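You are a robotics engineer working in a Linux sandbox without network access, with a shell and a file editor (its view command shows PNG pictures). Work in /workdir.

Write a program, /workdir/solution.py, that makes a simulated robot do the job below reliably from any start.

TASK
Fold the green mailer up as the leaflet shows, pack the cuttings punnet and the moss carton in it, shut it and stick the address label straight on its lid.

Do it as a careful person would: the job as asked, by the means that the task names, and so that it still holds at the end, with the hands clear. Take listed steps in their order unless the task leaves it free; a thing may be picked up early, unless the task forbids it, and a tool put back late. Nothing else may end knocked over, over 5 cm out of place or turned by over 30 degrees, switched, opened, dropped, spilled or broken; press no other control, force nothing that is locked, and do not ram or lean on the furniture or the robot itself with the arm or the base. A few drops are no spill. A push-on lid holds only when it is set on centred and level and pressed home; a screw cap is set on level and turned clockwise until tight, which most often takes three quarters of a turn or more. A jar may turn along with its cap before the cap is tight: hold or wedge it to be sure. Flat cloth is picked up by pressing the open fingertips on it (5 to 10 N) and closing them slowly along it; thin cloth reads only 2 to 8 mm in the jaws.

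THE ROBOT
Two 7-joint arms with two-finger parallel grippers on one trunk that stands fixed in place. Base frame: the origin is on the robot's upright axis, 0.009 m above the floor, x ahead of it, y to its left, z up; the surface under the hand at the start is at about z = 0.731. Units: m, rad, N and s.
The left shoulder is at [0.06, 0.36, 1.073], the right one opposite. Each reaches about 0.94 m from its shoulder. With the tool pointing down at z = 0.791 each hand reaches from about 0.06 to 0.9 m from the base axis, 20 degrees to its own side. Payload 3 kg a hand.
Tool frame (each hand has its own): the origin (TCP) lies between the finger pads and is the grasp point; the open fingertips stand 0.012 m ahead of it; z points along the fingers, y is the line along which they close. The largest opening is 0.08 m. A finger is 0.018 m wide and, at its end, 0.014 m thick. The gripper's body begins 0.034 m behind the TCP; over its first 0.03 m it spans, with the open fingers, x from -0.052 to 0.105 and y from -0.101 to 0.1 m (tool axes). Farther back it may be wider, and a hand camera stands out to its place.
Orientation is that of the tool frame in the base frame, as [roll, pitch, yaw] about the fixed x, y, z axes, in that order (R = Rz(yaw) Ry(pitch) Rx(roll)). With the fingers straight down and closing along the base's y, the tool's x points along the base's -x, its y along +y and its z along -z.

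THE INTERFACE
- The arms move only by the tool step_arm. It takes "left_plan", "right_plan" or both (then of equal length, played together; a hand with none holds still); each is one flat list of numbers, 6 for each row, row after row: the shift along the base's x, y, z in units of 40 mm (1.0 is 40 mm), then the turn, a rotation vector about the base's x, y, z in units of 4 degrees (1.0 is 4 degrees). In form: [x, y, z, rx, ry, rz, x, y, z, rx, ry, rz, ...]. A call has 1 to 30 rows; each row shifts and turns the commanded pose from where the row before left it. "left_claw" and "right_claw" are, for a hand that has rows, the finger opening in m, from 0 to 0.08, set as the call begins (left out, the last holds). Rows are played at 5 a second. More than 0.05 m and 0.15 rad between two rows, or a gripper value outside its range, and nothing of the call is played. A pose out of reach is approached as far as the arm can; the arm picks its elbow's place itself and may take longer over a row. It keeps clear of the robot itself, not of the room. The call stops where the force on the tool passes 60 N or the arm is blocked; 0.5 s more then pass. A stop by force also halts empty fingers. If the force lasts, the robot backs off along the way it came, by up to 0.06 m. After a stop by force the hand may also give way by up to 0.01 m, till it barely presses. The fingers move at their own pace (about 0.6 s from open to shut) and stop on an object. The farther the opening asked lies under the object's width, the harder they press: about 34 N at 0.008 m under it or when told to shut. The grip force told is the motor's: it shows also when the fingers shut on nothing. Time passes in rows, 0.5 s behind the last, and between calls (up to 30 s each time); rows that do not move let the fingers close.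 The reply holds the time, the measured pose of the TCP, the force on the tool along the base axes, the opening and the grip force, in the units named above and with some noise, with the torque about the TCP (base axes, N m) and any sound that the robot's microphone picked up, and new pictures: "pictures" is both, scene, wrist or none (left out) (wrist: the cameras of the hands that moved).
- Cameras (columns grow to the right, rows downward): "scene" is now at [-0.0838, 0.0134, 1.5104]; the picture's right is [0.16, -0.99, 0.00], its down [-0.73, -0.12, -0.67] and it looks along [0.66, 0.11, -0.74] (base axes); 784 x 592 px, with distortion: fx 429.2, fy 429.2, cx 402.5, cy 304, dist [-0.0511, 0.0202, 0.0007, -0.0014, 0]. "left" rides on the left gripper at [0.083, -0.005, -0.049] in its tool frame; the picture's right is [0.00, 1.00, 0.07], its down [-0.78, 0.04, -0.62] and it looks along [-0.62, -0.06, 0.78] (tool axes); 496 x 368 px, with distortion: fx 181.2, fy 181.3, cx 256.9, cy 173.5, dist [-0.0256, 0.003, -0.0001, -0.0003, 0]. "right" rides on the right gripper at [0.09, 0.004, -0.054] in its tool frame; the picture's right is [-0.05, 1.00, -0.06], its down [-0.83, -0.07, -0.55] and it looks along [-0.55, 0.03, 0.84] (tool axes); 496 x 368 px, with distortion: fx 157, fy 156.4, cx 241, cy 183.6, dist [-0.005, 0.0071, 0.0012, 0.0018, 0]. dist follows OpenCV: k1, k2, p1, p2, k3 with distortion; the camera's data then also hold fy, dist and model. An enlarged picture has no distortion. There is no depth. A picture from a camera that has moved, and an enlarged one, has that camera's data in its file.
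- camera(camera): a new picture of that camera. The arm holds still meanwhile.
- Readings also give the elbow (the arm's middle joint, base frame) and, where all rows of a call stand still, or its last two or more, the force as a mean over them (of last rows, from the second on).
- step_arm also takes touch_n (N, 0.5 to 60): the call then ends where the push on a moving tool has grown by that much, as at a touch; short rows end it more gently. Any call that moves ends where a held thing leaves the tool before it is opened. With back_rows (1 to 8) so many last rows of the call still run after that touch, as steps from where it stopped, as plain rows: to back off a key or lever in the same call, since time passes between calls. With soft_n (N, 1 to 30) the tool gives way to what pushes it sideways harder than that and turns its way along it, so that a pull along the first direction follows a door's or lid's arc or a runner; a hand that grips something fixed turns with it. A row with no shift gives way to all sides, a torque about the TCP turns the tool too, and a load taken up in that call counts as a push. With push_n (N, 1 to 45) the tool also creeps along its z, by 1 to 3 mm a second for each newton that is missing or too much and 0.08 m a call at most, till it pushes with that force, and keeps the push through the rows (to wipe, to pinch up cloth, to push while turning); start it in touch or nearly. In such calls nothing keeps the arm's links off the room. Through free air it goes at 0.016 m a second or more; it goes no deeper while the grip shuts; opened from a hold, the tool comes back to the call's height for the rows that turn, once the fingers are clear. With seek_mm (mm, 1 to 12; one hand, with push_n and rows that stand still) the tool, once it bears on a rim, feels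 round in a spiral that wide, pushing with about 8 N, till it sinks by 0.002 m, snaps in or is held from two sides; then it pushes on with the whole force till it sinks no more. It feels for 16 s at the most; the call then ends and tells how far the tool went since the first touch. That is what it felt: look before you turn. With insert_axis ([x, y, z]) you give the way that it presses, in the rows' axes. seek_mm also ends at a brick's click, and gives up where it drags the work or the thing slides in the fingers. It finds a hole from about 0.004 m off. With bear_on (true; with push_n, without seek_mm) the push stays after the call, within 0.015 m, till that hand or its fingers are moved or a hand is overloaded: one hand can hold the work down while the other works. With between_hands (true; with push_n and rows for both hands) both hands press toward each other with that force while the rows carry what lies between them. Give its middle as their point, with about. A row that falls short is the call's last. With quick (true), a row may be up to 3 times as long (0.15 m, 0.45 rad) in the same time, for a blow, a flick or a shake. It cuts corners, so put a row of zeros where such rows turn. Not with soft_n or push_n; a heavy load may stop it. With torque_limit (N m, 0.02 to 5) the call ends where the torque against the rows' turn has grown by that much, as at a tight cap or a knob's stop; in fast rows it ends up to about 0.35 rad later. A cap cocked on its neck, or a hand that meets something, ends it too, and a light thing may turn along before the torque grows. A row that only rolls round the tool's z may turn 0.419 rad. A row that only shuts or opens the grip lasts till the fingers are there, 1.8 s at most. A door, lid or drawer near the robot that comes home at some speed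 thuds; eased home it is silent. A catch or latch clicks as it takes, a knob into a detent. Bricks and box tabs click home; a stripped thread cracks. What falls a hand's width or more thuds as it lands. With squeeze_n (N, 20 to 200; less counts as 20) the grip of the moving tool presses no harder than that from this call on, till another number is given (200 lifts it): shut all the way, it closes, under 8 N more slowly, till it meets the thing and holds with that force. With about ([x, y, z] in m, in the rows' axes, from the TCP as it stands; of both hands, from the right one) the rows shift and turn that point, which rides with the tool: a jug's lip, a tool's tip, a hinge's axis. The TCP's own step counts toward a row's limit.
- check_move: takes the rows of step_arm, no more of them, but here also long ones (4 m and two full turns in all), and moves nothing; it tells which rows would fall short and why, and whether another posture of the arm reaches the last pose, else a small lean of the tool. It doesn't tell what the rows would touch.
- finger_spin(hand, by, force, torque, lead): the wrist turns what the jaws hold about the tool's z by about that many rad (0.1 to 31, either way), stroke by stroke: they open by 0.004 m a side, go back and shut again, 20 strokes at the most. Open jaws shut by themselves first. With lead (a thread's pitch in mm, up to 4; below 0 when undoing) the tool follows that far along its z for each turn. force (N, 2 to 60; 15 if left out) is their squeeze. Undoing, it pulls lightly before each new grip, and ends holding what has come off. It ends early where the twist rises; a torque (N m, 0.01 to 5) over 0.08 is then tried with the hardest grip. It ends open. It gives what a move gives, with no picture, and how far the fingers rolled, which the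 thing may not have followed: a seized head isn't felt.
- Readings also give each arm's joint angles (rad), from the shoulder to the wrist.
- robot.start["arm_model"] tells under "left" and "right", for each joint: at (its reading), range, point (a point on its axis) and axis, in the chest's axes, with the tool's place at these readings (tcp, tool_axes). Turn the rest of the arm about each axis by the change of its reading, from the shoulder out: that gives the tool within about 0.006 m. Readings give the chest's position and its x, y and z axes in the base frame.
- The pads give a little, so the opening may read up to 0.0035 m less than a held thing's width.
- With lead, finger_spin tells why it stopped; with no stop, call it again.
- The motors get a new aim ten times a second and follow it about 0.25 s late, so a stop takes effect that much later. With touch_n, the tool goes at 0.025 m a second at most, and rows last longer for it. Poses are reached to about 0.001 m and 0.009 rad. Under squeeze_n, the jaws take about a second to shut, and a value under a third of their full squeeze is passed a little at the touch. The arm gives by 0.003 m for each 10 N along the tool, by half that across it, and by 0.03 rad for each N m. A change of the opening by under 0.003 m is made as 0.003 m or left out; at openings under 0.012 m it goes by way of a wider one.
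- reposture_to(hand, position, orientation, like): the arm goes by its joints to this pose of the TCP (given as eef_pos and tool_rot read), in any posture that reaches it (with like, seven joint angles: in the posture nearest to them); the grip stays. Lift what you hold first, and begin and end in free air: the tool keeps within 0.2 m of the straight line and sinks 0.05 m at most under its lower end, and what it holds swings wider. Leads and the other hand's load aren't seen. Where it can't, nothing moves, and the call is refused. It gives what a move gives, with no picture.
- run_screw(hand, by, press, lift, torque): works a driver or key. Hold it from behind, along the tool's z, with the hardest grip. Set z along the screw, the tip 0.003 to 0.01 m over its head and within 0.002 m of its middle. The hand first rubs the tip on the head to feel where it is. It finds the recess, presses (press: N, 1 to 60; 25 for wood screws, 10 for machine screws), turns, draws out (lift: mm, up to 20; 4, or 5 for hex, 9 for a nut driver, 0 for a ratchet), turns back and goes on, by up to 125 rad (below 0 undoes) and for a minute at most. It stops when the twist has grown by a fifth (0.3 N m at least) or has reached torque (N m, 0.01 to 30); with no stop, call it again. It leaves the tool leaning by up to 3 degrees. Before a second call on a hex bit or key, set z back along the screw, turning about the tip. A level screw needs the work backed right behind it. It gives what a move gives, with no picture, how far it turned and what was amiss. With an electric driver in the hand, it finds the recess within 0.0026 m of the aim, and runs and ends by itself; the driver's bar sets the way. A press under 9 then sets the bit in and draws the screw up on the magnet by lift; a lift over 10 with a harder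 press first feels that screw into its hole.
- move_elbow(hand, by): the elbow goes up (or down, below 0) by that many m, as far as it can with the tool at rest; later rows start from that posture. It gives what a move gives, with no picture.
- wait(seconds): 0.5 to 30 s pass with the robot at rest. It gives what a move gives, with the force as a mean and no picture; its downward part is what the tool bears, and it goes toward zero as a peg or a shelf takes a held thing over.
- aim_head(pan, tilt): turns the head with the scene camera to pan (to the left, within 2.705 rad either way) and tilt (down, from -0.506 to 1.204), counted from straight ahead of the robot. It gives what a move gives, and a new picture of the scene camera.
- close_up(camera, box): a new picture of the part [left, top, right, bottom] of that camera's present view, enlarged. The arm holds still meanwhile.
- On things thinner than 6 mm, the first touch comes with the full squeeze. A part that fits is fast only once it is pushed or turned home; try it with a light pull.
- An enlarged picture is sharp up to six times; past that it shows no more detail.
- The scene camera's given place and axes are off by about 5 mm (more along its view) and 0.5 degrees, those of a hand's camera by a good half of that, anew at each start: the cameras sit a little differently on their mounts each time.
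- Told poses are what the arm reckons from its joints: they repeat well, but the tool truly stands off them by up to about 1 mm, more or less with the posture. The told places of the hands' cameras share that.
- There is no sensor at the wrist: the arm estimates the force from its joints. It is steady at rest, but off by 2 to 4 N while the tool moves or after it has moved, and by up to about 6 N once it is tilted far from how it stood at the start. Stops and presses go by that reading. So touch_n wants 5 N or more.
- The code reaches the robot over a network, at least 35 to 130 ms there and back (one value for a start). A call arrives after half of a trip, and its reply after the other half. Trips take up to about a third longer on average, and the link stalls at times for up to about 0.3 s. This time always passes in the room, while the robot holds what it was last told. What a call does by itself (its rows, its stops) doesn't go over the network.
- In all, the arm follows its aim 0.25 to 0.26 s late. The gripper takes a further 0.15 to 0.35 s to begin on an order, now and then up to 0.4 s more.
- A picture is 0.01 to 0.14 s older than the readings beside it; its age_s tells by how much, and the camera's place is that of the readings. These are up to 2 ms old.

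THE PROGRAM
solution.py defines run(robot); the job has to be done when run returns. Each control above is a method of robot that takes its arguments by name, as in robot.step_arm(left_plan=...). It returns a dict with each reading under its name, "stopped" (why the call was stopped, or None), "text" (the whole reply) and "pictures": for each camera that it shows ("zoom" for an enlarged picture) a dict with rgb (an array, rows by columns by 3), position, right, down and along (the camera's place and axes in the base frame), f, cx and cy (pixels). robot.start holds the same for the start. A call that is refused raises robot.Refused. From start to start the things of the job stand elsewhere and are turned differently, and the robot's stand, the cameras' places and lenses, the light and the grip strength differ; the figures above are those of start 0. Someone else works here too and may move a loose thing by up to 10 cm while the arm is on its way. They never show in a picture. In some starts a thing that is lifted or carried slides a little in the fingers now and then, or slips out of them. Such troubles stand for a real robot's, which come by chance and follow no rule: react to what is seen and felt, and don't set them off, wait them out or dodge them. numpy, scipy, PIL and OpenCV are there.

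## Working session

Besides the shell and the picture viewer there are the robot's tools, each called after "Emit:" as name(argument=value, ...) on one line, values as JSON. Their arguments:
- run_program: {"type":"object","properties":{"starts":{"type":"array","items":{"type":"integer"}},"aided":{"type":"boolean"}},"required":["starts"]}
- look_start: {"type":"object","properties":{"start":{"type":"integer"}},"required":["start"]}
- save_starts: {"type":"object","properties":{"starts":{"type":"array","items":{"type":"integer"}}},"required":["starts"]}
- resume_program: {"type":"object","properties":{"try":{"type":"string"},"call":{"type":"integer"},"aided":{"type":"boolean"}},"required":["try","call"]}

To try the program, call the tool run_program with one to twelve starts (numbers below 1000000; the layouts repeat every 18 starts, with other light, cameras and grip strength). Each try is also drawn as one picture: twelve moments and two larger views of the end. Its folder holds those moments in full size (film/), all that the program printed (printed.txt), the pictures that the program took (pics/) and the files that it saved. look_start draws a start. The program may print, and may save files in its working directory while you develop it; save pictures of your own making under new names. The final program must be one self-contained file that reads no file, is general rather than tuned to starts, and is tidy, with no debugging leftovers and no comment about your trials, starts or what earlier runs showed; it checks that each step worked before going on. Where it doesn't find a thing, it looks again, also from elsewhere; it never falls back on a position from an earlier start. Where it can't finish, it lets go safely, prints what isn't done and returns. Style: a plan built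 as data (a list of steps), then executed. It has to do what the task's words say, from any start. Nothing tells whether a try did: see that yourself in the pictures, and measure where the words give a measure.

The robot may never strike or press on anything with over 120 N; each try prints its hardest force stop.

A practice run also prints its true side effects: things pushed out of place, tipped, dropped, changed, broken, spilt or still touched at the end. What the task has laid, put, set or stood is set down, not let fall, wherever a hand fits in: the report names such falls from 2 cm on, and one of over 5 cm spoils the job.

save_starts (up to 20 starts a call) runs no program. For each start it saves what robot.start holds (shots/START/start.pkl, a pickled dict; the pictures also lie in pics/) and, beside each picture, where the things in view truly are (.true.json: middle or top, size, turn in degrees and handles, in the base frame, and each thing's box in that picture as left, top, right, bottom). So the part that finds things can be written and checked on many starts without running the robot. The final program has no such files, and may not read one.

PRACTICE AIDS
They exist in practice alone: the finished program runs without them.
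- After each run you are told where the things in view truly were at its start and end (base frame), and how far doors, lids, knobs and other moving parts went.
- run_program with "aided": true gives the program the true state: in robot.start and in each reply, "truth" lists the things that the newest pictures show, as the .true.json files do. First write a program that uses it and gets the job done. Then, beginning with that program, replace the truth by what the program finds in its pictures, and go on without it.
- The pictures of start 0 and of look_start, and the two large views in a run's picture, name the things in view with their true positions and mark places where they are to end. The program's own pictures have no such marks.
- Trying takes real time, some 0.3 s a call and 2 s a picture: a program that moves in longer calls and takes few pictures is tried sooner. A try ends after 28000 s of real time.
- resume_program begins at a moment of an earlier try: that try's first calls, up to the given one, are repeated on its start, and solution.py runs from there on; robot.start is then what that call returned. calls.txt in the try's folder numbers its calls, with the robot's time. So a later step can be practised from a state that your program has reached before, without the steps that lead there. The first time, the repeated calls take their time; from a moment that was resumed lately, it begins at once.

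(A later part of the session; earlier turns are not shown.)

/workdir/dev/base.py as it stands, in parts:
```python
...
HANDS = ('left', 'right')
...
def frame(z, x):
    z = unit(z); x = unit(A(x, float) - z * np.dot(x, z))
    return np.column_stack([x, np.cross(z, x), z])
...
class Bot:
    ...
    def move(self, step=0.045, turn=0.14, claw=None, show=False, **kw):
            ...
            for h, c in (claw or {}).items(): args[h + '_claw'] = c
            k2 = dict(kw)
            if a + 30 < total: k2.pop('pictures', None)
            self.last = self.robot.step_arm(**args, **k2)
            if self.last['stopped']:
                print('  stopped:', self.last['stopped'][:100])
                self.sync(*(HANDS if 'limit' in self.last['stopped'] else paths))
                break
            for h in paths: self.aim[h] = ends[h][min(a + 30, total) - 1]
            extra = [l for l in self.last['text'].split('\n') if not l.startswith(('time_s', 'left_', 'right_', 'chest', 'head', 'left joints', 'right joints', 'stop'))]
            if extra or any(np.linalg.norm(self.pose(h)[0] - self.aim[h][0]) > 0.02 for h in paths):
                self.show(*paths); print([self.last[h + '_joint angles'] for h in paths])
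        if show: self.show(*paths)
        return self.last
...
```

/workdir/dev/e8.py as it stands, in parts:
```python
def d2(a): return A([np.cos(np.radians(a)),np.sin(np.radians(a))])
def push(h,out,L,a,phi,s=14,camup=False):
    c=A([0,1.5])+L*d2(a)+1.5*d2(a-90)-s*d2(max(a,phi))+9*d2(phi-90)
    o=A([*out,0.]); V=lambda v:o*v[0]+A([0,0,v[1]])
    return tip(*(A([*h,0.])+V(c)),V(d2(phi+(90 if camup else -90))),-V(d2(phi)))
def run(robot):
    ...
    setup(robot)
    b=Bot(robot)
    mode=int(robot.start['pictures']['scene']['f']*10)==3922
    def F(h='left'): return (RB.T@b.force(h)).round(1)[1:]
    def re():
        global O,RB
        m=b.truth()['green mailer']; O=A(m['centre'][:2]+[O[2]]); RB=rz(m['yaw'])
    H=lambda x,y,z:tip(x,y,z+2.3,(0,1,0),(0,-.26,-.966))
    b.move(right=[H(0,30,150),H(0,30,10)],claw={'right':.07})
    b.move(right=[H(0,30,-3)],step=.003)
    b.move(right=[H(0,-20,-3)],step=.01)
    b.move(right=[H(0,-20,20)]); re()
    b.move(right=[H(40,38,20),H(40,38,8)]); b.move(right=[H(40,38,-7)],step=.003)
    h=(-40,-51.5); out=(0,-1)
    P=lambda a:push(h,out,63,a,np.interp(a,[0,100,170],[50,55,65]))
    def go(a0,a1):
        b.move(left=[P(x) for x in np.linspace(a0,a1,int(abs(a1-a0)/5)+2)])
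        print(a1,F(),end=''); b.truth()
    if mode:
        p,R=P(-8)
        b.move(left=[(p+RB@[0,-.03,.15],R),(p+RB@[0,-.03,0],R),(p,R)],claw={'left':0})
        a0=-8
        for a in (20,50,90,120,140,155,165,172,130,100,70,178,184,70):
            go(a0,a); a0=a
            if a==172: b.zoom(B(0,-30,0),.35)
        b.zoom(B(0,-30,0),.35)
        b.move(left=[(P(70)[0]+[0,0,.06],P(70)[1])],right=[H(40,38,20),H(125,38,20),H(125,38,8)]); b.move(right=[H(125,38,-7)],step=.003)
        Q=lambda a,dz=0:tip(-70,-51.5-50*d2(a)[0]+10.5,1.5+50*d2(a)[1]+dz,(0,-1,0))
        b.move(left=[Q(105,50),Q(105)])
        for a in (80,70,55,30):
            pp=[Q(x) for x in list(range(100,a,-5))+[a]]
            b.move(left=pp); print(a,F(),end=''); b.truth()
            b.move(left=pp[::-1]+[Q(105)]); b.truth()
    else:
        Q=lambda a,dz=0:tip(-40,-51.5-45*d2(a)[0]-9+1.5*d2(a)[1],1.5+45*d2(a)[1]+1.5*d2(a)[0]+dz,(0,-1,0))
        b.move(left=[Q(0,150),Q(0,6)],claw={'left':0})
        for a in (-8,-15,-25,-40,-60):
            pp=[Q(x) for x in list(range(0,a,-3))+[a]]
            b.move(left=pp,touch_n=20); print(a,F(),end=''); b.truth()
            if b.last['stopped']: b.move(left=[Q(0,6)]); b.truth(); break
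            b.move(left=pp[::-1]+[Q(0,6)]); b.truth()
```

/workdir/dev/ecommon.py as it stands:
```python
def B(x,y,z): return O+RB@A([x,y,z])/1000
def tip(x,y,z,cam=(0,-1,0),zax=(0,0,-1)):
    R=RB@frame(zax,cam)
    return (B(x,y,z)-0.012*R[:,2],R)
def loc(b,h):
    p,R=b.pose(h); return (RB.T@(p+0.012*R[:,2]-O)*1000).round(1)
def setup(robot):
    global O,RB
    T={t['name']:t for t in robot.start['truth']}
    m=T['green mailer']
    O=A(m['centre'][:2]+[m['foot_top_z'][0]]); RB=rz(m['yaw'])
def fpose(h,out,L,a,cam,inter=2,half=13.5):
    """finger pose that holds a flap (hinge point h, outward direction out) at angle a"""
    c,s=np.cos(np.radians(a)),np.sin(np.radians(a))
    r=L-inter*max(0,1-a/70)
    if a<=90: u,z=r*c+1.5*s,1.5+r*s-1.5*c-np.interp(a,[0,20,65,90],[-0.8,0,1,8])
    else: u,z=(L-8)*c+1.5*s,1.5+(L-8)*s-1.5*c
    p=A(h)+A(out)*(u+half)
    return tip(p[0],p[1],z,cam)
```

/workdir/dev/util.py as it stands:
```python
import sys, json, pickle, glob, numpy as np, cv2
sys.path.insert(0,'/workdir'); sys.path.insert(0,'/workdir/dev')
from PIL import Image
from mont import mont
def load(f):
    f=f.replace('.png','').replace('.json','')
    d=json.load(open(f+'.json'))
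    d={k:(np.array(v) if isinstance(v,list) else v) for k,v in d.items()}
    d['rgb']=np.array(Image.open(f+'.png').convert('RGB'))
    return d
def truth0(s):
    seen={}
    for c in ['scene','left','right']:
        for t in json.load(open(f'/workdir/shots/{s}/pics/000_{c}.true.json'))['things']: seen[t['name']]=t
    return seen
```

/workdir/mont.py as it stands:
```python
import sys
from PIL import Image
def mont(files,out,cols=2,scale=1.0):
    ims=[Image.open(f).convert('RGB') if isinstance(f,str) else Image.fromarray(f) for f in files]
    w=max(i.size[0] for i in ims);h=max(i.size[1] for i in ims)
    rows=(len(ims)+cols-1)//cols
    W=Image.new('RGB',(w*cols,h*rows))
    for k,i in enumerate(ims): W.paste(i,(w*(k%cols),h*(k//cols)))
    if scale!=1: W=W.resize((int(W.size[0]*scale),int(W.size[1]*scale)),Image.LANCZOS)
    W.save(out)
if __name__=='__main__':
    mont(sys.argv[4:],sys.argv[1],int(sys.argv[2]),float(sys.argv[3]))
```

```bash
cd /workdir && cat > dev/sim.py <<'E'
"""Offline replica: floating compliant hands + mailer, kinematic arms for reach checks."""
import sys,pickle,copy; sys.path[:0]=['/workdir','/workdir/dev']
import numpy as np, mujoco, cv2
from scipy.spatial.transform import Rotation as Rot
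from scipy.spatial import ConvexHull
from util import truth0
A=np.array; HANDS=('left','right')
def rect(x0,x1,y0,y1): return [(x0,y0),(x1,y0),(x1,y1),(x0,y1)]
P={'base':(None,(0,0),None,rect(-88,88,-51.5,51.5),0),
 'fw':('base',(0,-51.5),(0,-1),rect(-85.5,85.5,-114.5,-51.5),171),
 'bw':('base',(0,51.5),(0,1),rect(-85.5,85.5,51.5,114.5),171),
 'l':('bw',(0,114.5),(0,1),rect(-78,78,114.5,213.5),156),
 'tf':('l',(0,213.5),(0,1),[(-73,213.5),(73,213.5),(73,251),(67,265),(53,271),(-53,271),(-67,265),(-73,251)],146)}
for n,s in (('r',1),('l',-1)):
    M=lambda pts,t=1:[(s*x,t*y) for x,y in pts]
    for e,t in (('f',-1),('b',1)):
        P[n+e+'e']=(e+'w',(s*84.5,t*80),(s,0),M([(85.5,54.5),(128,54.5),(132,58.5),(132,97),(108,111.5),(85.5,113)],t),58)
    P[n+'ow']=('base',(s*88,0),(s,0),M(rect(88,151,-53,53)),106)
    P[n+'wt']=(n+'ow',(s*151,0),(s,0),M(rect(151,158,-49,49)),100)
    P[n+'iw']=(n+'wt',(s*158,0),(s,0),M([(158,-48.7),(218.7,-46.3),(218.7,46.3),(158,48.7)]),98)
    P[n+'lw']=('l',(s*76,160),(s,0),M([(78,117),(85,118),(100,125),(120,144),(131,160),(131,189.5),(78,208)]),91)
FULL={'f':'front','b':'back','e':'ear','w':'wall'}
def fullname(k):
    if k in('fw','bw','l','tf'): return {'fw':'front wall','bw':'back wall','l':'lid','tf':'tuck flap'}[k]
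    return {'r':'right ','l':'left '}[k[0]]+{'fe':'front ear','be':'back ear','ow':'outer wall','wt':'wall top','iw':'inner wall','lw':'lid wing'}[k[1:]]
def lay(rows): return [(x,y,12-w) for w,x0,x1,y0,y1 in rows for x in(x0,x1) for y in(y0,y1)]
HP={'body':lay([(46,-16,16,-97,97),(52,-19,19,-102,102),(100,-27,27,-102,102),(112,-31,31,-90,90)]),
    'block':lay([(46,-52,-32,-14,14),(82,-52,-32,-14,14)]),'cam':lay([(55,70,105,-14,14),(90,70,105,-14,14)]),
    'stick':[(x,y,12-w) for x,w in((25,90),(25,102),(80,75),(80,87)) for y in(-8,8)],
    'wrist':[(r*np.cos(a),r*np.sin(a),12-w) for w,r in((112,44),(140,55),(290,55)) for a in np.arange(10)*np.pi/5]}
FING=lambda s:[(x,s*y,z) for x,y,z in lay([(0,-8.5,8.5,0,12.5),(1,-9,9,0,13.5),(38,-10.5,10.5,0,24.5),(46,-10.5,10.5,0,24.5)])]
def S(v): return ' '.join('%.6g'%x for x in np.ravel(v))
def quat(R): return Rot.from_matrix(R).as_quat()[[3,0,1,2]]
def segd(a,b,c,d):
    t=np.linspace(0,1,9)[:,None]
    return np.linalg.norm((a+(b-a)*t)[:,None]-(c+(d-c)*t)[None],axis=2).min()
def rod(a,t):
    K=A([[0,-a[2],a[1]],[a[2],0,-a[0]],[-a[1],a[0],0]]); return np.eye(3)+np.sin(t)*K+(1-np.cos(t))*K@K
class Arm:
    def __init__(s,m,chest):
        s.q0=A(m['at']); s.q=s.q0.copy(); s.rg=A(m['range']); s.pt=A(m['point'])+chest; s.ax=A(m['axis']); s.ax/=np.linalg.norm(s.ax,axis=1)[:,None]
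        s.tcp=A(m['tcp'])+chest; s.R0=Rot.from_matrix(A(m['tool_axes']).T).as_matrix()
    def fk(s,q):
        R=np.eye(3); t=np.zeros(3); ps=[];ax=[]
        for i in range(7):
            ps.append(R@s.pt[i]+t); ax.append(R@s.ax[i]); Q=rod(s.ax[i],q[i]-s.q0[i]); t=t+R@(s.pt[i]-Q@s.pt[i]); R=R@Q
        return R@s.tcp+t,R@s.R0,A(ps),A(ax)
    def ik(s,p,R,n=12):
        q=s.q
        for it in range(n):
            a,B,ps,ax=s.fk(q); e=np.r_[p-a,.3*Rot.from_matrix(R@B.T).as_rotvec()]
            if it>1 and np.abs(e).max()<3e-4: break
            J=np.vstack([np.cross(ax,a-ps).T,.3*ax.T])
            lo,hi=q-s.rg[:,0],s.rg[:,1]-q
            g=np.clip(.3-lo,0,1)-np.clip(.3-hi,0,1); g[2]-=.02*q[2]
            Ji=J.T@np.linalg.inv(J@J.T+1e-4*np.eye(6)); dq=Ji@e+(g-Ji@J@g)*(.5 if it<n-4 else 0)
            q=np.clip(q+dq*min(1,.25/np.abs(dq).max()),*s.rg.T)
        s.q=q; return np.abs(e).max()
    def caps(s):
        a,B,ps,_=s.fk(s.q); z=B[:,2]
        return {'upper':(ps[0],ps[3],.07),'fore':(ps[3],ps[4],.065),'w6':(ps[4],a-.207*z,.055),'wrist':(a-.14*z,a-.24*z,.055),'body':(a-.066*z-.07*B[:,1],a-.066*z+.07*B[:,1],.035),'cam':(a-.06*z-.04*B[:,0],a-.06*z+.088*B[:,0],.02)}
class Refused(Exception): pass
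class Sim:
    Refused=Refused
    def __init__(s,start=1,pose=None,edge=75,mu=.7,muc=.35,verbose=True):
        st=pickle.load(open(f'/workdir/shots/{start}/start.pkl','rb')); T=truth0(start); s.T=T; s.verbose=verbose
        m=T['green mailer']; z=s.z=m['foot_top_z'][0]; pose=pose or (*m['centre'][:2],m['yaw']); RB=Rot.from_euler('z',pose[2],degrees=True).as_matrix()
        s.mesh={}
        def geom(n,pts,extra): s.mesh[n]=A(pts,float)/1000; return f'<geom name="{n}" type="mesh" mesh="{n}" {extra}/>'
        def body(k):
            par,h,o,poly,L=P[k]
            g=geom(k,[(x-h[0],y-h[1],t) for x,y in poly for t in(-1.5,1.5)],f'density="170" friction="{muc}"')+''.join(body(c) for c in P if P[c][0]==k)
            if not par: return f'<body name="base" pos="{pose[0]} {pose[1]} {z+.0015}" quat="{S(quat(RB))}"><freejoint/>{g}</body>'
            return f'<body name="{k}" pos="{S((A(h)-P[par][1])/1000)} 0"><joint name="{k}" axis="{o[1]} {-o[0]} 0" range="-3.1 {1.75 if k[1:] in("wt","iw") else 3.1}" armature="2e-5" damping="{L*3e-5}" frictionloss="{L*2e-5}"/>{g}</body>'
        def box(n,c,sz,R,extra,free=''): return f'<body name="{n}" pos="{S(c)}" quat="{S(quat(R))}">{free}'+geom(n,[A([a,b,c_])*sz*500 for a in(-1,1) for b in(-1,1) for c_ in(-1,1)],extra)+'</body>'
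        w=body('base')
        w+=f'<geom name="table" type="box" size=".7 .25 .0125" pos="{S(A([*pose[:2],z-.0125])+RB@[.35,.25-edge/1000,0])}" quat="{S(quat(RB))}" friction=".28" priority="1"/>'
        for n in('label feeder','cuttings punnet','moss carton'):
            if n in T: t=T[n]; w+=box(n.split()[1],t['centre'],A(t['size']),Rot.from_euler('z',t['yaw'],degrees=True).as_matrix(),'mass=".04" friction=".35"','' if 'feeder' in n else '<freejoint/>')
        eq=act=''; s.aim={}
        for h in HANDS:
            p=A(st[h+'_eef_pos']); R=Rot.from_euler('xyz',st[h+'_tool_rot']).as_matrix(); s.aim[h]=(p,R); H=h[0].upper(); at=f'pos="{S(p)}" quat="{S(quat(R))}"'
            w+=f'<body name="m{h}" mocap="true" {at}/><body name="{h}" {at} gravcomp="1"><freejoint/><inertial pos="0 0 0" mass="1" diaginertia=".008 .008 .008"/>'
            w+=''.join(geom(H+n,v,'friction=".5" priority="2"') for n,v in HP.items())
            for c,k in(('+',1),('-',-1)):
                w+=f'<body name="{H}f{c}" gravcomp="1"><joint name="{H}f{c}" type="slide" axis="0 {k} 0" range="0 .04" armature="1" damping="200"/>'+geom(H+'f'+c,FING(k),f'mass=".02" friction="{mu}" priority="2"')+'</body>'
                act+=f'<position joint="{H}f{c}" kp="8000" forcerange="-34 34"/>'
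            w+='</body>'; eq+=f'<weld body1="m{h}" body2="{h}" solref="-1200 -35" solimp=".5 .5 .001" torquescale="2"/><joint joint1="{H}f+" joint2="{H}f-" solref=".004 1"/>'
        xml=f'<mujoco><compiler angle="radian"/><option timestep=".001" integrator="implicitfast" cone="elliptic" impratio="10"/><default><geom solref=".004 1" solimp=".95 .99 .001"/><joint solreflimit=".004 1"/></default><asset>'+''.join(f'<mesh name="{n}" vertex="{S(v)}"/>' for n,v in s.mesh.items())+f'</asset><worldbody>{w}</worldbody><equality>{eq}</equality><actuator>{act}</actuator><contact><exclude body1="Lf+" body2="Lf-"/><exclude body1="Rf+" body2="Rf-"/></contact></mujoco>'
        s.m=mujoco.MjModel.from_xml_string(xml); s.d=mujoco.MjData(s.m)
        s.hn=[k for k in P if P[k][0]]; s.jid=A([s.m.joint(k).id for k in s.hn]); s.qa=s.m.jnt_qposadr[s.jid]; s.M=A([P[k][4]*9e-4 for k in s.hn])
        s.mx=np.full(len(s.hn),13.); s.rest=s.mx*0; s.claw={h:.08 for h in HANDS}
        for n in('Lf+','Lf-','Rf+','Rf-'): s.d.joint(n).qpos=.04
        s.arm={h:Arm(st['arm_model'][h],A(st['chest position'])) for h in HANDS}
        s.film=[]; s.con={}; s.F={h:np.zeros(3) for h in HANDS}; s.names=[s.m.geom(i).name for i in range(s.m.ngeom)]; s.near=(9,''); s.marg={}; s.click=set(); s.sound=''
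        s.faces={}
        for _ in range(20): s.tick()
        s.start=dict(st); s.start.update(s.reply()); s.start['pictures']=st['pictures']; s.start['truth']=s.truth()
    def save(s): return copy.deepcopy((s.d.qpos,s.d.qvel,s.d.time,s.d.mocap_pos,s.d.mocap_quat,s.mx,s.rest,s.claw,s.aim,s.arm,s.click))
    def load(s,x):
        s.d.qpos[:],s.d.qvel[:],s.d.time,s.d.mocap_pos[:],s.d.mocap_quat[:],s.mx,s.rest,s.claw,s.aim,s.arm,s.click=copy.deepcopy(x); s.tick(); s.start.update(s.reply()); s.start['truth']=s.truth()
    def crease(s,q):
        s.mx=np.maximum(s.mx,q); span=s.mx-.565*(s.mx-13)
        s.rest=np.maximum(s.rest,q-span); s.rest=np.minimum(s.rest,q+span*.7)
        return s.M/np.radians(span)
    def tick(s):
        q=np.degrees(s.d.qpos[s.qa]); k=s.crease(q); r=s.rest.copy()
        for n in 'rl':
            i=[s.hn.index(n+x) for x in('ow','wt','iw')]
            if n not in s.click and q[i].sum()>267 and abs(q[i[0]]-90)<8: s.click.add(n); s.sound+='\nsound: a click'
            if n in s.click: r[i]=90; k[i]=3
        s.m.qpos_spring[s.qa]=np.radians(r); s.m.jnt_stiffness[s.jid]=k
        s.d.ctrl[:]=np.repeat([s.claw[h]/2-(.004 if s.claw[h]==0 else 0) for h in HANDS],2)
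        mujoco.mj_step(s.m,s.d,10)
    def sense(s):
        f=np.zeros(6); c={}; s.F={h:np.zeros(3) for h in HANDS}
        for i,(a,b) in enumerate(s.d.contact.geom):
            a,b=s.names[a],s.names[b]
            if 'table' in(a,b) and not(a[0] in'LR' or b[0] in'LR'): continue
            mujoco.mj_contactForce(s.m,s.d,i,f); k='/'.join(sorted((a,b))); c[k]=c.get(k,0)+f[0]; w=f[:3]@s.d.contact.frame[i].reshape(3,3)
            for n,sg in((a,-1),(b,1)):
                if n[0] in'LR': s.F['left' if n[0]=='L' else 'right']+=sg*w
        for k,v in c.items(): s.con[k]=max(s.con.get(k,0),v)
    def pose(s,h): b=s.d.body(h); return b.xpos.copy(),b.xmat.reshape(3,3).copy()
    def reply(s,stopped=None,text=''):
        r={'stopped':stopped,'text':'stop'+text+s.sound,'time_s':s.d.time,'pictures':{}}; s.sound=''
        for h in HANDS:
            p,R=s.pose(h); H=h[0].upper()
            r.update({h+'_eef_pos':p,h+'_tool_rot':Rot.from_matrix(R).as_euler('xyz'),h+'_force':s.F[h].round(1),h+'_opening':round(float(s.d.joint(H+'f+').qpos[0]+s.d.joint(H+'f-').qpos[0]),4),h+'_grasp_force':0,h+'_joint angles':list(s.arm[h].q.round(2))})
        return r
    def step_arm(s,left_plan=None,right_plan=None,left_claw=None,right_claw=None,touch_n=None,**kw):
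        rows={h:A(p).reshape(-1,6) for h,p in zip(HANDS,(left_plan,right_plan)) if p is not None}
        for h,c in zip(HANDS,(left_claw,right_claw)):
            if c is not None: assert h in rows and 0<=c<=.08; s.claw[h]=c
        n=len(next(iter(rows.values()))); assert n<=30
        s.sense(); F0=dict(s.F); stopped=None
        for i in range(n):
            d={h:(r[i,:3]*.04,np.radians(r[i,3:]*4)) for h,r in rows.items()}; a0=dict(s.aim)
            L=max(np.linalg.norm(x[0]) for x in d.values()); assert L<=.0501
            k=max(20,int(L/.025*100)) if touch_n else 20
            for j in range(1,k+1):
                for h,(a,b) in d.items():
                    t=np.linalg.norm(b); s.aim[h]=(a0[h][0]+a*j/k,rod(b/max(t,1e-12),t*j/k)@a0[h][1]); m=HANDS.index(h)
                    s.d.mocap_pos[m]=s.aim[h][0]; mujoco.mju_mat2Quat(s.d.mocap_quat[m],s.aim[h][1].ravel())
                s.tick()
                if j%4==0:
                    s.sense()
                    if max(np.linalg.norm(s.F[h]) for h in HANDS)>60: stopped='force passed its limit'
                    elif touch_n and max(np.linalg.norm(s.F[h]-F0[h]) for h in d)>touch_n: stopped='touch'
                    if stopped: break
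            for h in d:
                a=s.arm[h]; e=a.ik(*s.aim[h]); mg=np.minimum(a.q-a.rg[:,0],a.rg[:,1]-a.q)
                s.marg[h]=min(s.marg.get(h,(9,0)),(round(float(mg.min() if e<.002 else -e),3),int(mg.argmin())+1))
            cl,cr=(s.arm[h].caps() for h in HANDS)
            s.near=min([s.near]+[(round(float(segd(*cl[a][:2],*cr[b][:2])-cl[a][2]-cr[b][2]),3),a+'/'+b) for a in cl for b in cr if 'upper' not in a+b])
            s.film.append((s.d.time,s.d.qpos.copy()))
            if stopped: break
        for _ in range(50): s.tick()
        s.sense(); s.film.append((s.d.time,s.d.qpos.copy()))
        if stopped:
            for h in (HANDS if 'limit' in stopped else rows):
                s.aim[h]=s.pose(h); s.d.mocap_pos[HANDS.index(h)]=s.aim[h][0]
        return s.reply(stopped)
    def wait(s,seconds):
        for _ in range(int(seconds*100)): s.tick()
        return s.reply()
    def truth(s):
        p,R=s.pose('base'); T=dict(s.T)
        T['green mailer']=dict(T['green mailer'],centre=[round(float(x),4) for x in p],yaw=round(float(np.degrees(np.arctan2(R[1,0],R[0,0]))),1),tilt=round(float(np.degrees(np.arccos(min(1,R[2,2]))))))
        for n in('cuttings punnet','moss carton'):
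            if n in T: p,R=s.pose(n.split()[1]); T[n]=dict(T[n],centre=list(p),yaw=np.degrees(np.arctan2(R[1,0],R[0,0])))
        for k,q in zip(s.hn,np.degrees(s.d.qpos[s.qa])): n='green mailer '+fullname(k); T[n]={'name':n,'now':q}
        return list(T.values())
    def camera(s,camera):
        if s.verbose: print('   [t%.0f'%s.d.time,' '.join('%s:%.0f'%kv for kv in s.con.items() if kv[1]>.3),*([s.near] if s.near[0]<.06 else []),*[(h[0],v) for h,v in s.marg.items() if v[0]<.15],']')
        s.con={}; s.near=(9,''); s.marg={}
        return {'truth':s.truth(),'pictures':s.start['pictures']}
    def close_up(s,camera,box): return {'pictures':{'zoom':None}}
    def draw(s,q,az,el,c,span,W,H):
        d=mujoco.MjData(s.m); d.qpos[:]=q; mujoco.mj_kinematics(s.m,d); b=d.body('base'); R=b.xmat.reshape(3,3); yaw=np.arctan2(R[1,0],R[0,0])
        V=(Rot.from_euler('z',yaw+np.radians(az))*Rot.from_euler('x',-90-el,degrees=True)).as_matrix(); c=b.xpos+Rot.from_euler('z',yaw).apply(c)/1000; k=W/span*1000
        im=np.full((H,W,3),255,'u1'); zb=np.full((H,W),1e9); U,Vv=np.meshgrid(np.arange(W),np.arange(H))
        for n,v in s.mesh.items():
            if n not in s.faces:
                hl=ConvexHull(v); s.faces[n]=[(e,v[np.abs(v@e[:3]+e[3])<2e-5]) for e in np.unique(hl.equations.round(6),axis=0)]
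            bd=d.body(int(s.m.geom(n).bodyid[0])); Q=V.T@bd.xmat.reshape(3,3); t=V.T@(bd.xpos-c)
            col=A((230,190,170) if n[0]=='L' else (170,180,240) if n[0]=='R' else (150,150,150) if n not in P else (60,210,220) if n[-1]=='e' and n!='base' else (90,190,90))
            for e,f in s.faces[n]:
                nn=Q@e[:3]
                if nn[2]>-1e-3: continue
                p=(f@Q.T+t)*k+[W/2,H/2,0]; hull=cv2.convexHull((p[:,:2]*16).astype('i4')); mk=np.zeros((H,W),'u1'); cv2.fillConvexPoly(mk,hull,1,8,4); cv2.polylines(mk,[hull],True,2,1,8,4)
                zz=np.clip(p[0,2]-(nn[0]*(U-p[0,0])+nn[1]*(Vv-p[0,1]))/nn[2],p[:,2].min(),p[:,2].max()); ok=(mk>0)&(zz<zb); zb[ok]=zz[ok]
                im[ok]=col*(.6+.4*abs(nn@[.3,.5,.8])); im[ok&(mk==2)]=40
        return im
    def show(s,times,views=((20,25),),c=(0,0,70),span=420,W=300,H=220,cols=4,out='/tmp/m.png'):
        ts=A([t for t,_ in s.film]); ims=[]
        for t in times:
            for v in views:
                i=np.abs(ts-t).argmin(); im=s.draw(s.film[i][1],*v,c,span,W,H); cv2.putText(im,'%.1f'%ts[i],(2,12),0,.4,(0,0,0)); im[-1]=im[:,-1]=0; ims.append(im)
        ims+=[ims[0]*0]*(-len(ims)%cols); cv2.imwrite(out,np.vstack([np.hstack(ims[i:i+cols]) for i in range(0,len(ims),cols)]))
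E
python3 - <<'E'
s=open('/workdir/dev/base.py').read()
s=s.replace("            for h in paths: self.aim[h] = ends","            if 'out of reach' in self.last['text']: self.show(*paths); raise RuntimeError('reach')\n            for h in paths: self.aim[h] = ends")
open('/workdir/dev/base.py','w').write(s)
s=open('/workdir/dev/e8.py').read()
s=s.replace("    b.move(right=[H(0,30,150)","    b.move(left=[tip(-230,-30,250,(-1,0,0))])\n    b.move(right=[H(0,30,150)")
open('/workdir/dev/e8.py','w').write(s)
E
cat dev/base.py dev/ecommon.py dev/e8.py > solution.py; cat > /tmp/t.py <<'E'
import sys,time; sys.path[:0]=['/workdir','/workdir/dev']
from sim import *
import solution
t=time.time(); s=Sim(1,edge=95); solution.run(s); print(time.time()-t,s.d.time)
s.show([15,22,28,36])
E
python3 /tmp/t.py 2>&1 | tail -50 | cut -c1-200
```

```text
   [t13 Rf+/base:11 Rf-/base:11 ]
 T ([0.4392, 0.1526, 0.7365], -99.0, 0) 
20 [-3.4 -0.9]   [t21 Rf+/base:13 Rf-/base:15 Lf+/fw:1 Lf-/fw:2 (0.046, 'body/fore') ('l', (-0.127, 6)) ]
 T ([0.4398, 0.1525, 0.7407], -99.1, 5) bw=4.7 fw=7.9
50 [-3.2 -0.6]   [t23 Rf+/base:17 Rf-/base:14 Lf+/fw:2 Lf-/fw:4 ('l', (-0.115, 4)) ]
 T ([0.4409, 0.1527, 0.7424], -99.5, 7) bw=6.5 fw=34.8
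90 [-3.7 -0.2]   [t26 Rf+/base:14 Rf-/base:14 Lf+/fw:1 Lf-/fw:4 ('l', (-0.093, 4)) ]
 T ([0.4409, 0.1529, 0.7401], -99.8, 4) bw=4.1 fw=80.2
120 [-4.  -0.3]   [t28 Rf+/base:16 Rf-/base:14 Lf-/fw:4 (0.056, 'body/cam') ('l', (-0.064, 6)) ]
 T ([0.4418, 0.1534, 0.7381], -100.4, 2) fw=114.5
140 [-1.   5.4]   [t30 Rf+/base:13 Rf-/base:13 Lf-/fw:5 rfe/row:3 lfe/low:3 base/rfe:6 base/lfe:6 (0.034, 'body/cam') ('l', (-0.045, 6)) ]
 T ([0.4426, 0.1538, 0.7365], -100.9, 0) fw=134.1 lfe=-2.9 rfe=-2.9
155 [0.5 8.6]   [t31 base/rfe:34 base/lfe:34 Rf+/base:13 Rf-/base:13 Lf-/fw:7 rfe/row:6 lfe/low:6 Lf+/fw:2 (0.021, 'body/cam') ('l', (-0.029, 6)) ]
 T ([0.4431, 0.1539, 0.7364], -101.2, 0) fw=148.4 lfe=-25.8 rfe=-25.8
165 [ 2.4 11.7]   [t33 base/rfe:30 base/lfe:30 Rf+/base:13 Rf-/base:13 Lf-/fw:9 Lf+/fw:4 (0.014, 'body/cam') ('l', (-0.017, 6)) ]
 T ([0.4436, 0.154, 0.7365], -101.5, 0) fw=159.9 lfe=-49.9 rfe=-49.9
172 [ 3.  12.3]   [t34 base/rfe:24 base/lfe:27 Rf+/base:13 Rf-/base:14 Lf+/fw:5 Lf-/fw:7 Lbody/lfe:1 (0.011, 'body/cam') ('l', (-0.011, 6)) ]
 T ([0.4439, 0.1541, 0.7364], -101.7, 0) fw=171.0 lfe=-67.4 rfe=-68.7
130 [-0.6  1.5]   [t36 base/rfe:22 base/lfe:26 Rf+/base:15 Rf-/base:17 Lf+/fw:4 Lf-/fw:6 Lbody/lfe:1 (0.011, 'body/cam') ('l', (-0.04, 6)) ]
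 T ([0.4441, 0.1542, 0.7365], -101.8, 0) fw=123.4 lfe=-58.5 rfe=-59.6
100 [-0.8 -0.5]   [t38 Rf+/base:12 Rf-/base:14 Lf-/fw:2 (0.046, 'body/cam') ('l', (-0.066, 6)) ]
 T ([0.4441, 0.1542, 0.7365], -101.8, 0) fw=92.7 lfe=-58.5 rfe=-59.7
70 [0. 0.]   [t40 Rf+/base:12 Rf-/base:14 Lf-/fw:1 ('l', (-0.073, 4)) ]
 T ([0.4441, 0.1542, 0.7365], -101.8, 0) fw=89.8 lfe=-58.5 rfe=-59.7
178 [ 1.5 17.4]   [t45 Rf+/base:13 Rf-/base:15 Lf-/fw:9 base/lfe:55 base/rfe:24 Lf+/fw:5 Lbody/lfe:3 (0.011, 'body/cam') ('l', (-0.074, 4)) ]
 T ([0.4448, 0.1543, 0.7365], -102.1, 0) fw=176.7 lfe=-70.2 rfe=-78.1
184 [ 0.7 28.4]   [t46 base/rfe:24 base/lfe:63 Rf+/base:12 Rf-/base:13 Lf+/fw:10 Lf-/fw:14 Lbody/lfe:6 (0.012, 'body/cam') ('l', (-0.014, 6)) ]
 T ([0.4448, 0.1543, 0.7364], -102.1, 0) fw=178.1 lfe=-70.8 rfe=-80.7
70 [0. 0.]   [t52 base/rfe:22 base/lfe:63 Rf+/base:13 Rf-/base:14 Lf+/fw:10 Lf-/fw:14 Lbody/lfe:6 (0.011, 'body/cam') ('l', (-0.073, 4)) ]
 T ([0.4454, 0.1544, 0.7365], -102.3, 0) fw=93.8 lfe=-63.0 rfe=-71.7
80 [-7.5 25.2]   [t58 Rf+/base:12 Rf-/base:13 Rf-/row:8 Rf+/riw:10 Lf+/fw:18 Lf-/fw:17 (0.047, 'body/body') ('l', (-0.049, 4)) ]
 T ([0.4464, 0.1546, 0.7365], -102.9, 0) fw=70.1 lfe=-63.0 rfe=-71.7
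   [t60 Rf-/base:10 Lf+/fw:21 Lf-/fw:20 Rf-/row:7 Rf+/riw:9 (0.047, 'body/body') ]
 T ([0.4465, 0.1546, 0.7364], -103.0, 0) fw=93.1 lfe=-63.0 rfe=-71.7
70 [0.6 1.5]   [t62 Rf-/base:10 Lf+/fw:22 Lf-/fw:18 Rf-/row:8 Rf+/riw:9 (0.051, 'body/body') ]
 T ([0.4462, 0.1546, 0.7366], -103.0, 0) fw=59.0 lfe=-63.0 rfe=-71.7
   [t64 Rf-/base:9 Lf+/fw:1 Rf-/row:7 Rf+/riw:8 (0.047, 'body/body') ]
 T ([0.4463, 0.1548, 0.7366], -103.1, 0) fw=89.8 lfe=-63.0 rfe=-71.7
55 [0.4 1.9]   [t67 Rf-/base:9 Lf+/fw:2 Rf-/row:7 Rf+/riw:8 (0.051, 'body/body') ]
 T ([0.4449, 0.1548, 0.7366], -102.6, 0) fw=46.9 lfe=-63.0 rfe=-71.7
   [t69 Rf-/base:9 Lf+/fw:2 Rf-/row:7 Rf+/riw:8 (0.047, 'body/body') ]
 T ([0.445, 0.1549, 0.7366], -102.7, 0) fw=91.4 lfe=-63.0 rfe=-71.7
30 [-0.4  2.4]   [t73 Rf-/base:10 Rf-/row:8 Rf+/riw:8 Lf+/fw:2 (0.051, 'body/body') ]
 T ([0.4436, 0.1549, 0.7366], -102.3, 0) fw=25.7 lfe=-63.1 rfe=-71.7
   [t77 Rf-/base:9 Lf+/fw:2 Rf-/row:7 Rf+/riw:8 (0.047, 'body/body') ]
 T ([0.4439, 0.1552, 0.7366], -102.6, 0) fw=85.4 lfe=-63.0 rfe=-71.7
19.321541786193848 76.50000000000122
```

View /tmp/m.png

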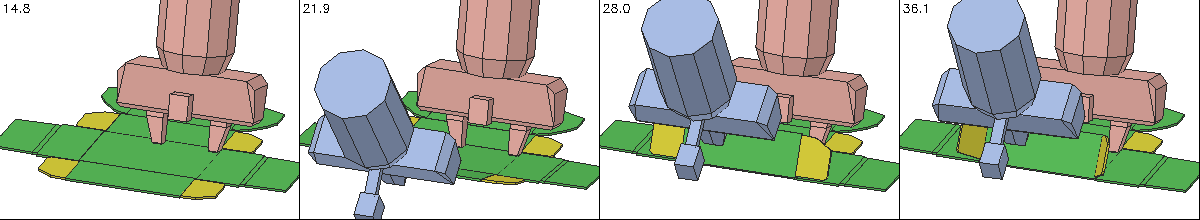

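```bash
cd /workdir && python3 - <<'E'
s=open('/workdir/dev/e8.py').read()
s=s.replace("""    b.move(right=[H(0,-20,-3)],step=.01)
    b.move(right=[H(0,-20,20)]); re()
    b.move(right=[H(40,38,20),H(40,38,8)]); b.move(right=[H(40,38,-7)],step=.003)
    h=(-40,-51.5); out=(0,-1)
    P=lambda a:push(h,out,63,a,np.interp(a,[0,100,170],[50,55,65]))
""","""    if not mode: b.move(right=[H(0,-25,-3)],step=.01); re()
    else: b.move(right=[H(0,30,-7)],step=.003)
    h=(25,-51.5); out=(0,-1)
    P=lambda a:push(h,out,63-np.interp(a,[0,60],[2.5,0]),a,90,np.interp(a,[0,90],[9,13]))
""")
s=s.replace("p,R=P(-8)","p,R=P(0)").replace("(p+RB@[0,-.03,.15],R),(p+RB@[0,-.03,0],R),(p,R)],claw={'left':0})","(p+RB@[0,-.012,.15],R),(p+RB@[0,-.012,0],R)],claw={'left':0}); b.move(left=[(p,R)],step=.003)").replace("a0=-8","a0=0")
s=s.replace("for a in (20,50,90,120,140,155,165,172,130,100,70,178,184,70):","for a in (50,90,40,120,135,150,60,160,172,130,60,180,60):")
s=s.replace("            if a==172:","""            if a==40:
                G=lambda z:tip(165,0,z+3.8,(1,0,0),(-.42,0,-.91))
                b.move(right=[H(0,30,30),H(165,30,40),G(30),G(8)],claw={'right':.055}); b.move(right=[G(-5)],step=.003); re()
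            if a==172:""")
s=s.replace(",right=[H(40,38,20),H(125,38,20),H(125,38,8)]); b.move(right=[H(125,38,-7)],step=.003)",")")
s=s.replace("tip(-70,-51.5-50","tip(25,-51.5-50").replace("tip(-40,-51.5-45*d2(a)[0]-9","tip(45,-51.5-45*d2(a)[0]-9").replace("Q(105,50)","Q(105,60)")
open('/workdir/dev/e8.py','w').write(s)
E
cat dev/base.py dev/ecommon.py dev/e8.py > solution.py; cat > /tmp/t.py <<'E'
import sys,time; sys.path[:0]=['/workdir','/workdir/dev']
from sim import *
import solution
for k in (1,19): s=Sim(k,edge=95); solution.run(s)
E
python3 /tmp/t.py 2>&1 | sed 's/Rf[^ ]*//g' | grep -v '^ T' | tr -s ' ' | cut -c1-130
```

```text
50 [-6.9 3.5] [t19 Lf+/fw:4 Lf-/fw:3 (0.021, 'w6/fore') ]
90 [-2.4 1.9] [t22 Lf+/fw:6 Lf-/fw:4 (-0.013, 'wrist/fore') ]
40 [0. 0.] [t25 Lf+/fw:3 Lf-/fw:1 (-0.013, 'wrist/fore') ]
 [t30 (0.027, 'wrist/fore') ]
120 [-2.2 2.7] [t34 Lf+/fw:1 Lf-/fw:3 (0.029, 'body/cam') ]
135 [-2.3 2.8] [t36 Lf-/fw:4 lfe/low:1 base/rfe:2 base/lfe:2 rfe/row:1 (0.022, 'body/cam') ]
150 [-2.8 6.9] [t37 base/rfe:29 base/lfe:29 Lf-/fw:6 rfe/row:6 lfe/low:6 Lf+/fw:2 (0.015, 'body/cam') ]
60 [0. 0.] [t42 base/rfe:27 base/lfe:27 Lf+/fw:2 Lf-/fw:5 rfe/row:3 lfe/low:3 (0.015, 'body/cam') ]
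160 [-1.1 6.8] [t47 Lf-/fw:7 base/rfe:35 base/lfe:35 rfe/row:4 lfe/low:4 Lf+/fw:2 (0.012, 'body/cam') ]
172 [0.3 6.5] [t48 base/rfe:26 base/lfe:26 Lf+/fw:2 Lf-/fw:6 (0.01, 'body/cam') ]
130 [-1.4 0.4] [t51 base/rfe:21 base/lfe:21 Lf+/fw:2 Lf-/fw:4 (0.01, 'body/cam') ]
60 [0. 0.] [t54 Lf-/fw:1 (0.024, 'body/cam') ]
180 [1.3 6.8] [t60 Lf-/fw:5 base/rfe:24 base/lfe:24 Lf+/fw:3 (0.009, 'body/cam') ]
60 [0. 0.] [t66 base/rfe:22 base/lfe:22 Lf+/fw:3 Lf-/fw:4 (0.009, 'body/cam') ]
80 [4. 3.8] [t69 Lf+/fw:7 (0.028, 'body/cam') ]
 [t71 Lf+/fw:5 (0.028, 'body/cam') ]
70 [5.7 6. ] [t73 Lf+/fw:5 Lf-/fw:5 (0.03, 'body/cam') ]
 [t75 Lf+/fw:2 Lf-/fw:5 (0.028, 'body/cam') ]
55 [4.1 3.8] [t78 Lf-/fw:8 (0.03, 'body/cam') ]
 [t80 Lf-/fw:5 (0.028, 'body/cam') ]
30 [5.9 6.8] [t84 Lf-/fw:11 (0.03, 'body/cam') ]
 [t88 Lf-/fw:8 (0.028, 'body/cam') ]
 [t12 ]
-8 [-0.2 1.8] [t17 Lf+/fw:1 Lf-/fw:1 (0.02, 'cam/fore') ]
 [t19 Lf+/fw:1 Lf-/fw:1 (0.023, 'wrist/fore') ]
-15 [-0.5 2.2] [t20 Lf+/fw:1 Lf-/fw:1 (0.023, 'wrist/fore') ]
 [t22 Lf+/fw:1 Lf-/fw:1 (0.023, 'wrist/fore') ]
-25 [-0.8 2.2] [t25 Lf+/fw:1 Lf-/fw:1 (0.021, 'wrist/fore') ]
 [t28 Lf+/fw:1 Lf-/fw:1 (0.021, 'wrist/fore') ]
-40 [-1.2 2. ] [t31 Lf+/fw:1 Lf-/fw:1 (0.017, 'wrist/fore') ]
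 [t35 Lf+/fw:1 Lf-/fw:1 (0.017, 'wrist/fore') ]
-60 [-1.9 1.2] [t40 Lf+/fw:1 Lf-/fw:1 (0.006, 'wrist/fore') ]
 [t44 Lf+/fw:1 Lf-/fw:1 (0.006, 'wrist/fore') ]
```

```bash
cd /workdir && sed -i 's/h=(25,-51.5)/h=(-40,-51.5)/; s/b.move(right=\[G(-5)\],step=.003); re()/b.move(right=[G(-5)],step=.003); re(); h=(12,-51.5)/; s/tip(25,-51.5-50\*d2(a)\[0\]+10.5/tip(12,-51.5-50*d2(a)[0]+10.5/; s/tip(45,-51.5-45/tip(-40,-51.5-45/; s/H(0,30,/H(20,30,/g; s/H(0,-25/H(20,-25/; s/Q(105,60),Q(105)/Q(115,60),Q(115)/' dev/e8.py && cat dev/base.py dev/ecommon.py dev/e8.py > solution.py
```

```text
(no output)
```

Emit:
run_program(starts=[1,19], aided=true)

```text
start 1: the program crashed; ended at 22 s after 9 calls; force stops 0; side effects: pk box is still touched; picture: runs/015_start1/film.png
truly, at the start (base frame, m): green mailer middle [0.487, 0.145, 0.736], turned -99.0 degrees; cuttings punnet middle [0.497, -0.423, 0.746], turned -39.0 degrees; green mailer inside top [0.491, 0.144, 0.738], turned -99.0 degrees; moss carton middle [0.371, -0.183, 0.743], turned 68.0 degrees; address label middle [0.491, -0.254, 0.81], turned -81.0 degrees; label feeder middle [0.536, -0.247, 0.772], turned -81.0 degrees; mailer leaflet middle [0.689, -0.357, 0.876], turned -103.0 degrees; light switch rocker middle [0.873, 0.11, 1.188], turned to 7.0 degrees (shut -7.0, open 7.0); green mailer right inner wall middle [0.457, -0.042, 0.736], turned to -0.0 degrees (shut 90.0, open 0.0); green mailer back wall middle [0.57, 0.131, 0.736], turned to -0.0 degrees (shut 90.0, open 0.0); green mailer left back ear middle [0.585, 0.238, 0.736], turned to 0.0 degrees (shut 90.0, open 0.0); green mailer lid middle [0.65, 0.118, 0.736], turned to -0.0 degrees (shut 90.0, open 0.0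); green mailer left lid wing middle [0.666, 0.217, 0.736], turned to 0.0 degrees (shut 90.0, open 0.0); green mailer right wall top middle [0.463, -0.008, 0.736], turned to -0.0 degrees (shut 90.0, open 0.0); clear pane middle [0.295, -0.527, 0.793], turned -138.0 degrees; green mailer left outer wall middle [0.507, 0.263, 0.736], turned to -0.0 degrees (shut 90.0, open 0.0)
truly, at the end (base frame, m): green mailer middle [0.49, 0.146, 0.736], turned -99.0 degrees; cuttings punnet middle [0.497, -0.423, 0.746], turned -39.0 degrees; green mailer inside top [0.494, 0.145, 0.738], turned -99.0 degrees; moss carton middle [0.371, -0.183, 0.743], turned 68.0 degrees; address label middle [0.491, -0.254, 0.81], turned -81.0 degrees; green mailer back wall middle [0.572, 0.133, 0.736], turned to 0.0 degrees (shut 90.0, open 0.0); green mailer front wall middle [0.408, 0.16, 0.736], turned to 0.3 degrees (shut 90.0, open 0.0); green mailer left front ear middle [0.427, 0.265, 0.736], turned to 0.0 degrees (shut 90.0, open 0.0); green mailer right back ear middle [0.553, 0.027, 0.736], turned to 0.0 degrees (shut 90.0, open 0.0); green mailer right outer wall middle [0.47, 0.028, 0.736], turned to 0.0 degrees (shut 90.0, open 0.0); green mailer left outer wall middle [0.509, 0.265, 0.736], turned to 0.0 degrees (shut 90.0, open 0.0); green mailer lid middle [0.652, 0.12, 0.736], turned to -0.0 degrees (shut 90.0, open 0.0); green mailer left back ear middle [0.588, 0.239, 0.736], turned to 0.0 degrees (shut 90.0, open 0.0); green mailer right wall top middle [0.465, -0.007, 0.736], turned to -0.0 degrees (shut 90.0, open 0.0); green mailer right front ear middle [0.392, 0.053, 0.736], turned to 0.0 degrees (shut 90.0, open 0.0); green mailer right lid wing middle [0.636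, 0.021, 0.736], turned to 0.0 degrees (shut 90.0, open 0.0)
truly, parts that move: light switch rocker turns from -7 (shut) to 7 (open) degrees: 7 at the start, 7 to 7 on the way, 7 at the end; green mailer right inner wall turns from 90 (shut) to 0 (open) degrees: -0 at the start, -0 to -0 on the way, -0 at the end; green mailer back wall turns from 90 (shut) to 0 (open) degrees: -0 at the start, -0 to -0 on the way, 0 at the end; green mailer left back ear turns from 90 (shut) to 0 (open) degrees: 0 at the start, 0 to 0 on the way, 0 at the end; green mailer lid turns from 90 (shut) to 0 (open) degrees: -0 at the start, -0 to -0 on the way, -0 at the end; green mailer left lid wing turns from 90 (shut) to 0 (open) degrees: 0 at the start, 0 to 0 on the way, 0 at the end; green mailer right wall top turns from 90 (shut) to 0 (open) degrees: -0 at the start, -0 to -0 on the way, -0 at the end; green mailer left outer wall turns from 90 (shut) to 0 (open) degrees: -0 at the start, -0 to -0 on the way, 0 at the end
50 [-0.9 -0.3] T ([0.49, 0.146, 0.736], -99.0, 0) 
  t=21.9 left [0.4102 0.197  0.7949] err [17.6 -3.4 10.6] [-0.1 -0.1  0.1] F [-0.5 -1.2 -0.9] open 0.0 26.4
  TEXT ['left hand out of reach, approached as far as the arm can: row 6 (row 6: the arm would meet the other arm; short by 0.003 m and 0.0 rad)']
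Traceback (most recent call last):
  File "solution.py", line 143, in run
    go(a0,a); a0=a
    ~~^^^^^^
  File "solution.py", line 136, in go
    b.move(left=[P(x) for x in np.linspace(a0,a1,int(abs(a1-a0)/5)+2)])
    ~~~~~~^^^^^^^^^^^^^^^^^^^^^^^^^^^^^^^^^^^^^^^^^^^^^^^^^^^^^^^^^^^^^
  File "solution.py", line 56, in move
    if 'out of reach' in self.last['text']: self.show(*paths); raise RuntimeError('reach')
                                                               ^^^^^^^^^^^^^^^^^^^^^^^^^^^
RuntimeError: reach

start 19: the program crashed; ended at 16 s after 6 calls; force stops 0; side effects: pk box is still touched; picture: runs/015_start19/film.png
truly, at the start (base frame, m): green mailer middle [0.487, 0.145, 0.736], turned -99.0 degrees; cuttings punnet middle [0.498, -0.423, 0.746], turned -39.0 degrees; green mailer inside top [0.491, 0.144, 0.738], turned -99.0 degrees; moss carton middle [0.371, -0.183, 0.743], turned 68.0 degrees; address label middle [0.491, -0.254, 0.81], turned -81.0 degrees; mailer leaflet middle [0.69, -0.357, 0.876], turned -103.0 degrees; green mailer back wall middle [0.569, 0.131, 0.736], turned to -0.0 degrees (shut 90.0, open 0.0); green mailer left outer wall middle [0.507, 0.263, 0.736], turned to -0.0 degrees (shut 90.0, open 0.0); green mailer left back ear middle [0.585, 0.238, 0.736], turned to 0.0 degrees (shut 90.0, open 0.0); green mailer front wall middle [0.406, 0.158, 0.736], turned to -0.0 degrees (shut 90.0, open 0.0); green mailer left front ear middle [0.424, 0.264, 0.736], turned to -0.0 degrees (shut 90.0, open 0.0); green mailer left wall top middle [0.512, 0.298, 0.736], turned to -0.0 degrees (shut 90.0, open 0.0); label feeder middle [0.536, -0.247, 0.772], turned -81.0 degrees; green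 mailer right back ear middle [0.551, 0.026, 0.736], turned to 0.0 degrees (shut 90.0, open 0.0); green mailer right outer wall middle [0.468, 0.026, 0.736], turned to -0.0 degrees (shut 90.0, open 0.0); green mailer lid middle [0.65, 0.118, 0.736], turned to -0.0 degrees (shut 90.0, open 0.0)
truly, at the end (base frame, m): green mailer middle [0.451, 0.153, 0.736], turned -103.0 degrees; cuttings punnet middle [0.498, -0.423, 0.746], turned -39.0 degrees; green mailer inside top [0.455, 0.153, 0.738], turned -103.0 degrees; moss carton middle [0.371, -0.183, 0.743], turned 68.0 degrees; address label middle [0.491, -0.254, 0.81], turned -81.0 degrees; green mailer back wall middle [0.532, 0.135, 0.736], turned to 0.0 degrees (shut 90.0, open 0.0); green mailer right outer wall middle [0.424, 0.036, 0.736], turned to 0.0 degrees (shut 90.0, open 0.0); green mailer front wall middle [0.37, 0.171, 0.736], turned to 0.0 degrees (shut 90.0, open 0.0); green mailer right back ear middle [0.507, 0.031, 0.736], turned to 0.0 degrees (shut 90.0, open 0.0); green mailer right front ear middle [0.348, 0.066, 0.736], turned to 0.0 degrees (shut 90.0, open 0.0); green mailer right wall top middle [0.417, 0.002, 0.736], turned to -0.0 degrees (shut 90.0, open 0.0); green mailer left outer wall middle [0.477, 0.27, 0.736], turned to 0.0 degrees (shut 90.0, open 0.0); green mailer left back ear middle [0.554, 0.24, 0.736], turned to 0.1 degrees (shut 90.0, open 0.0); green mailer lid middle [0.611, 0.117, 0.736], turned to -0.0 degrees (shut 90.0, open 0.0); green mailer left front ear middle [0.395, 0.276, 0.736], turned to 0.0 degrees (shut 90.0, open 0.0); green mailer right lid wing middle [0.589, 0.02, 0.736], turned to 0.0 degrees (shut 90.0, open 0.0)
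truly, parts that move: green mailer back wall turns from 90 (shut) to 0 (open) degrees: -0 at the start, -0 to -0 on the way, 0 at the end; green mailer left outer wall turns from 90 (shut) to 0 (open) degrees: -0 at the start, -0 to -0 on the way, 0 at the end; green mailer left back ear turns from 90 (shut) to 0 (open) degrees: 0 at the start, 0 to 0.1 on the way, 0.1 at the end; green mailer front wall turns from 90 (shut) to 0 (open) degrees: -0 at the start, -0 to -0 on the way, 0 at the end; green mailer left front ear turns from 90 (shut) to 0 (open) degrees: -0 at the start, -0 to -0 on the way, 0 at the end; green mailer left wall top turns from 90 (shut) to 0 (open) degrees: -0 at the start, -0 to -0 on the way, -0 at the end; green mailer right back ear turns from 90 (shut) to 0 (open) degrees: 0 at the start, 0 to 0 on the way, 0 at the end; green mailer right outer wall turns from 90 (shut) to 0 (open) degrees: -0 at the start, -0 to -0 on the way, 0 at the end
 T ([0.451, 0.153, 0.736], -103.0, 0) 
  t=15.7 left [0.3671 0.2262 0.9066] err [-126.2 -150.7  -90.4] [ 0.2  0.1 80.3] F [-0.1  1.2  0.5] open 0.0 21.1
  TEXT ['left hand out of reach, approached as far as the arm can: row 11 (row 11: the arm would meet the other arm; short by 0.016 m and 0.105 rad)']
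Traceback (most recent call last):
  File "solution.py", line 158, in run
    b.move(left=[Q(0,150),Q(0,6)],claw={'left':0})
    ~~~~~~^^^^^^^^^^^^^^^^^^^^^^^^^^^^^^^^^^^^^^^^
  File "solution.py", line 56, in move
    if 'out of reach' in self.last['text']: self.show(*paths); raise RuntimeError('reach')
                                                               ^^^^^^^^^^^^^^^^^^^^^^^^^^^
RuntimeError: reach
```

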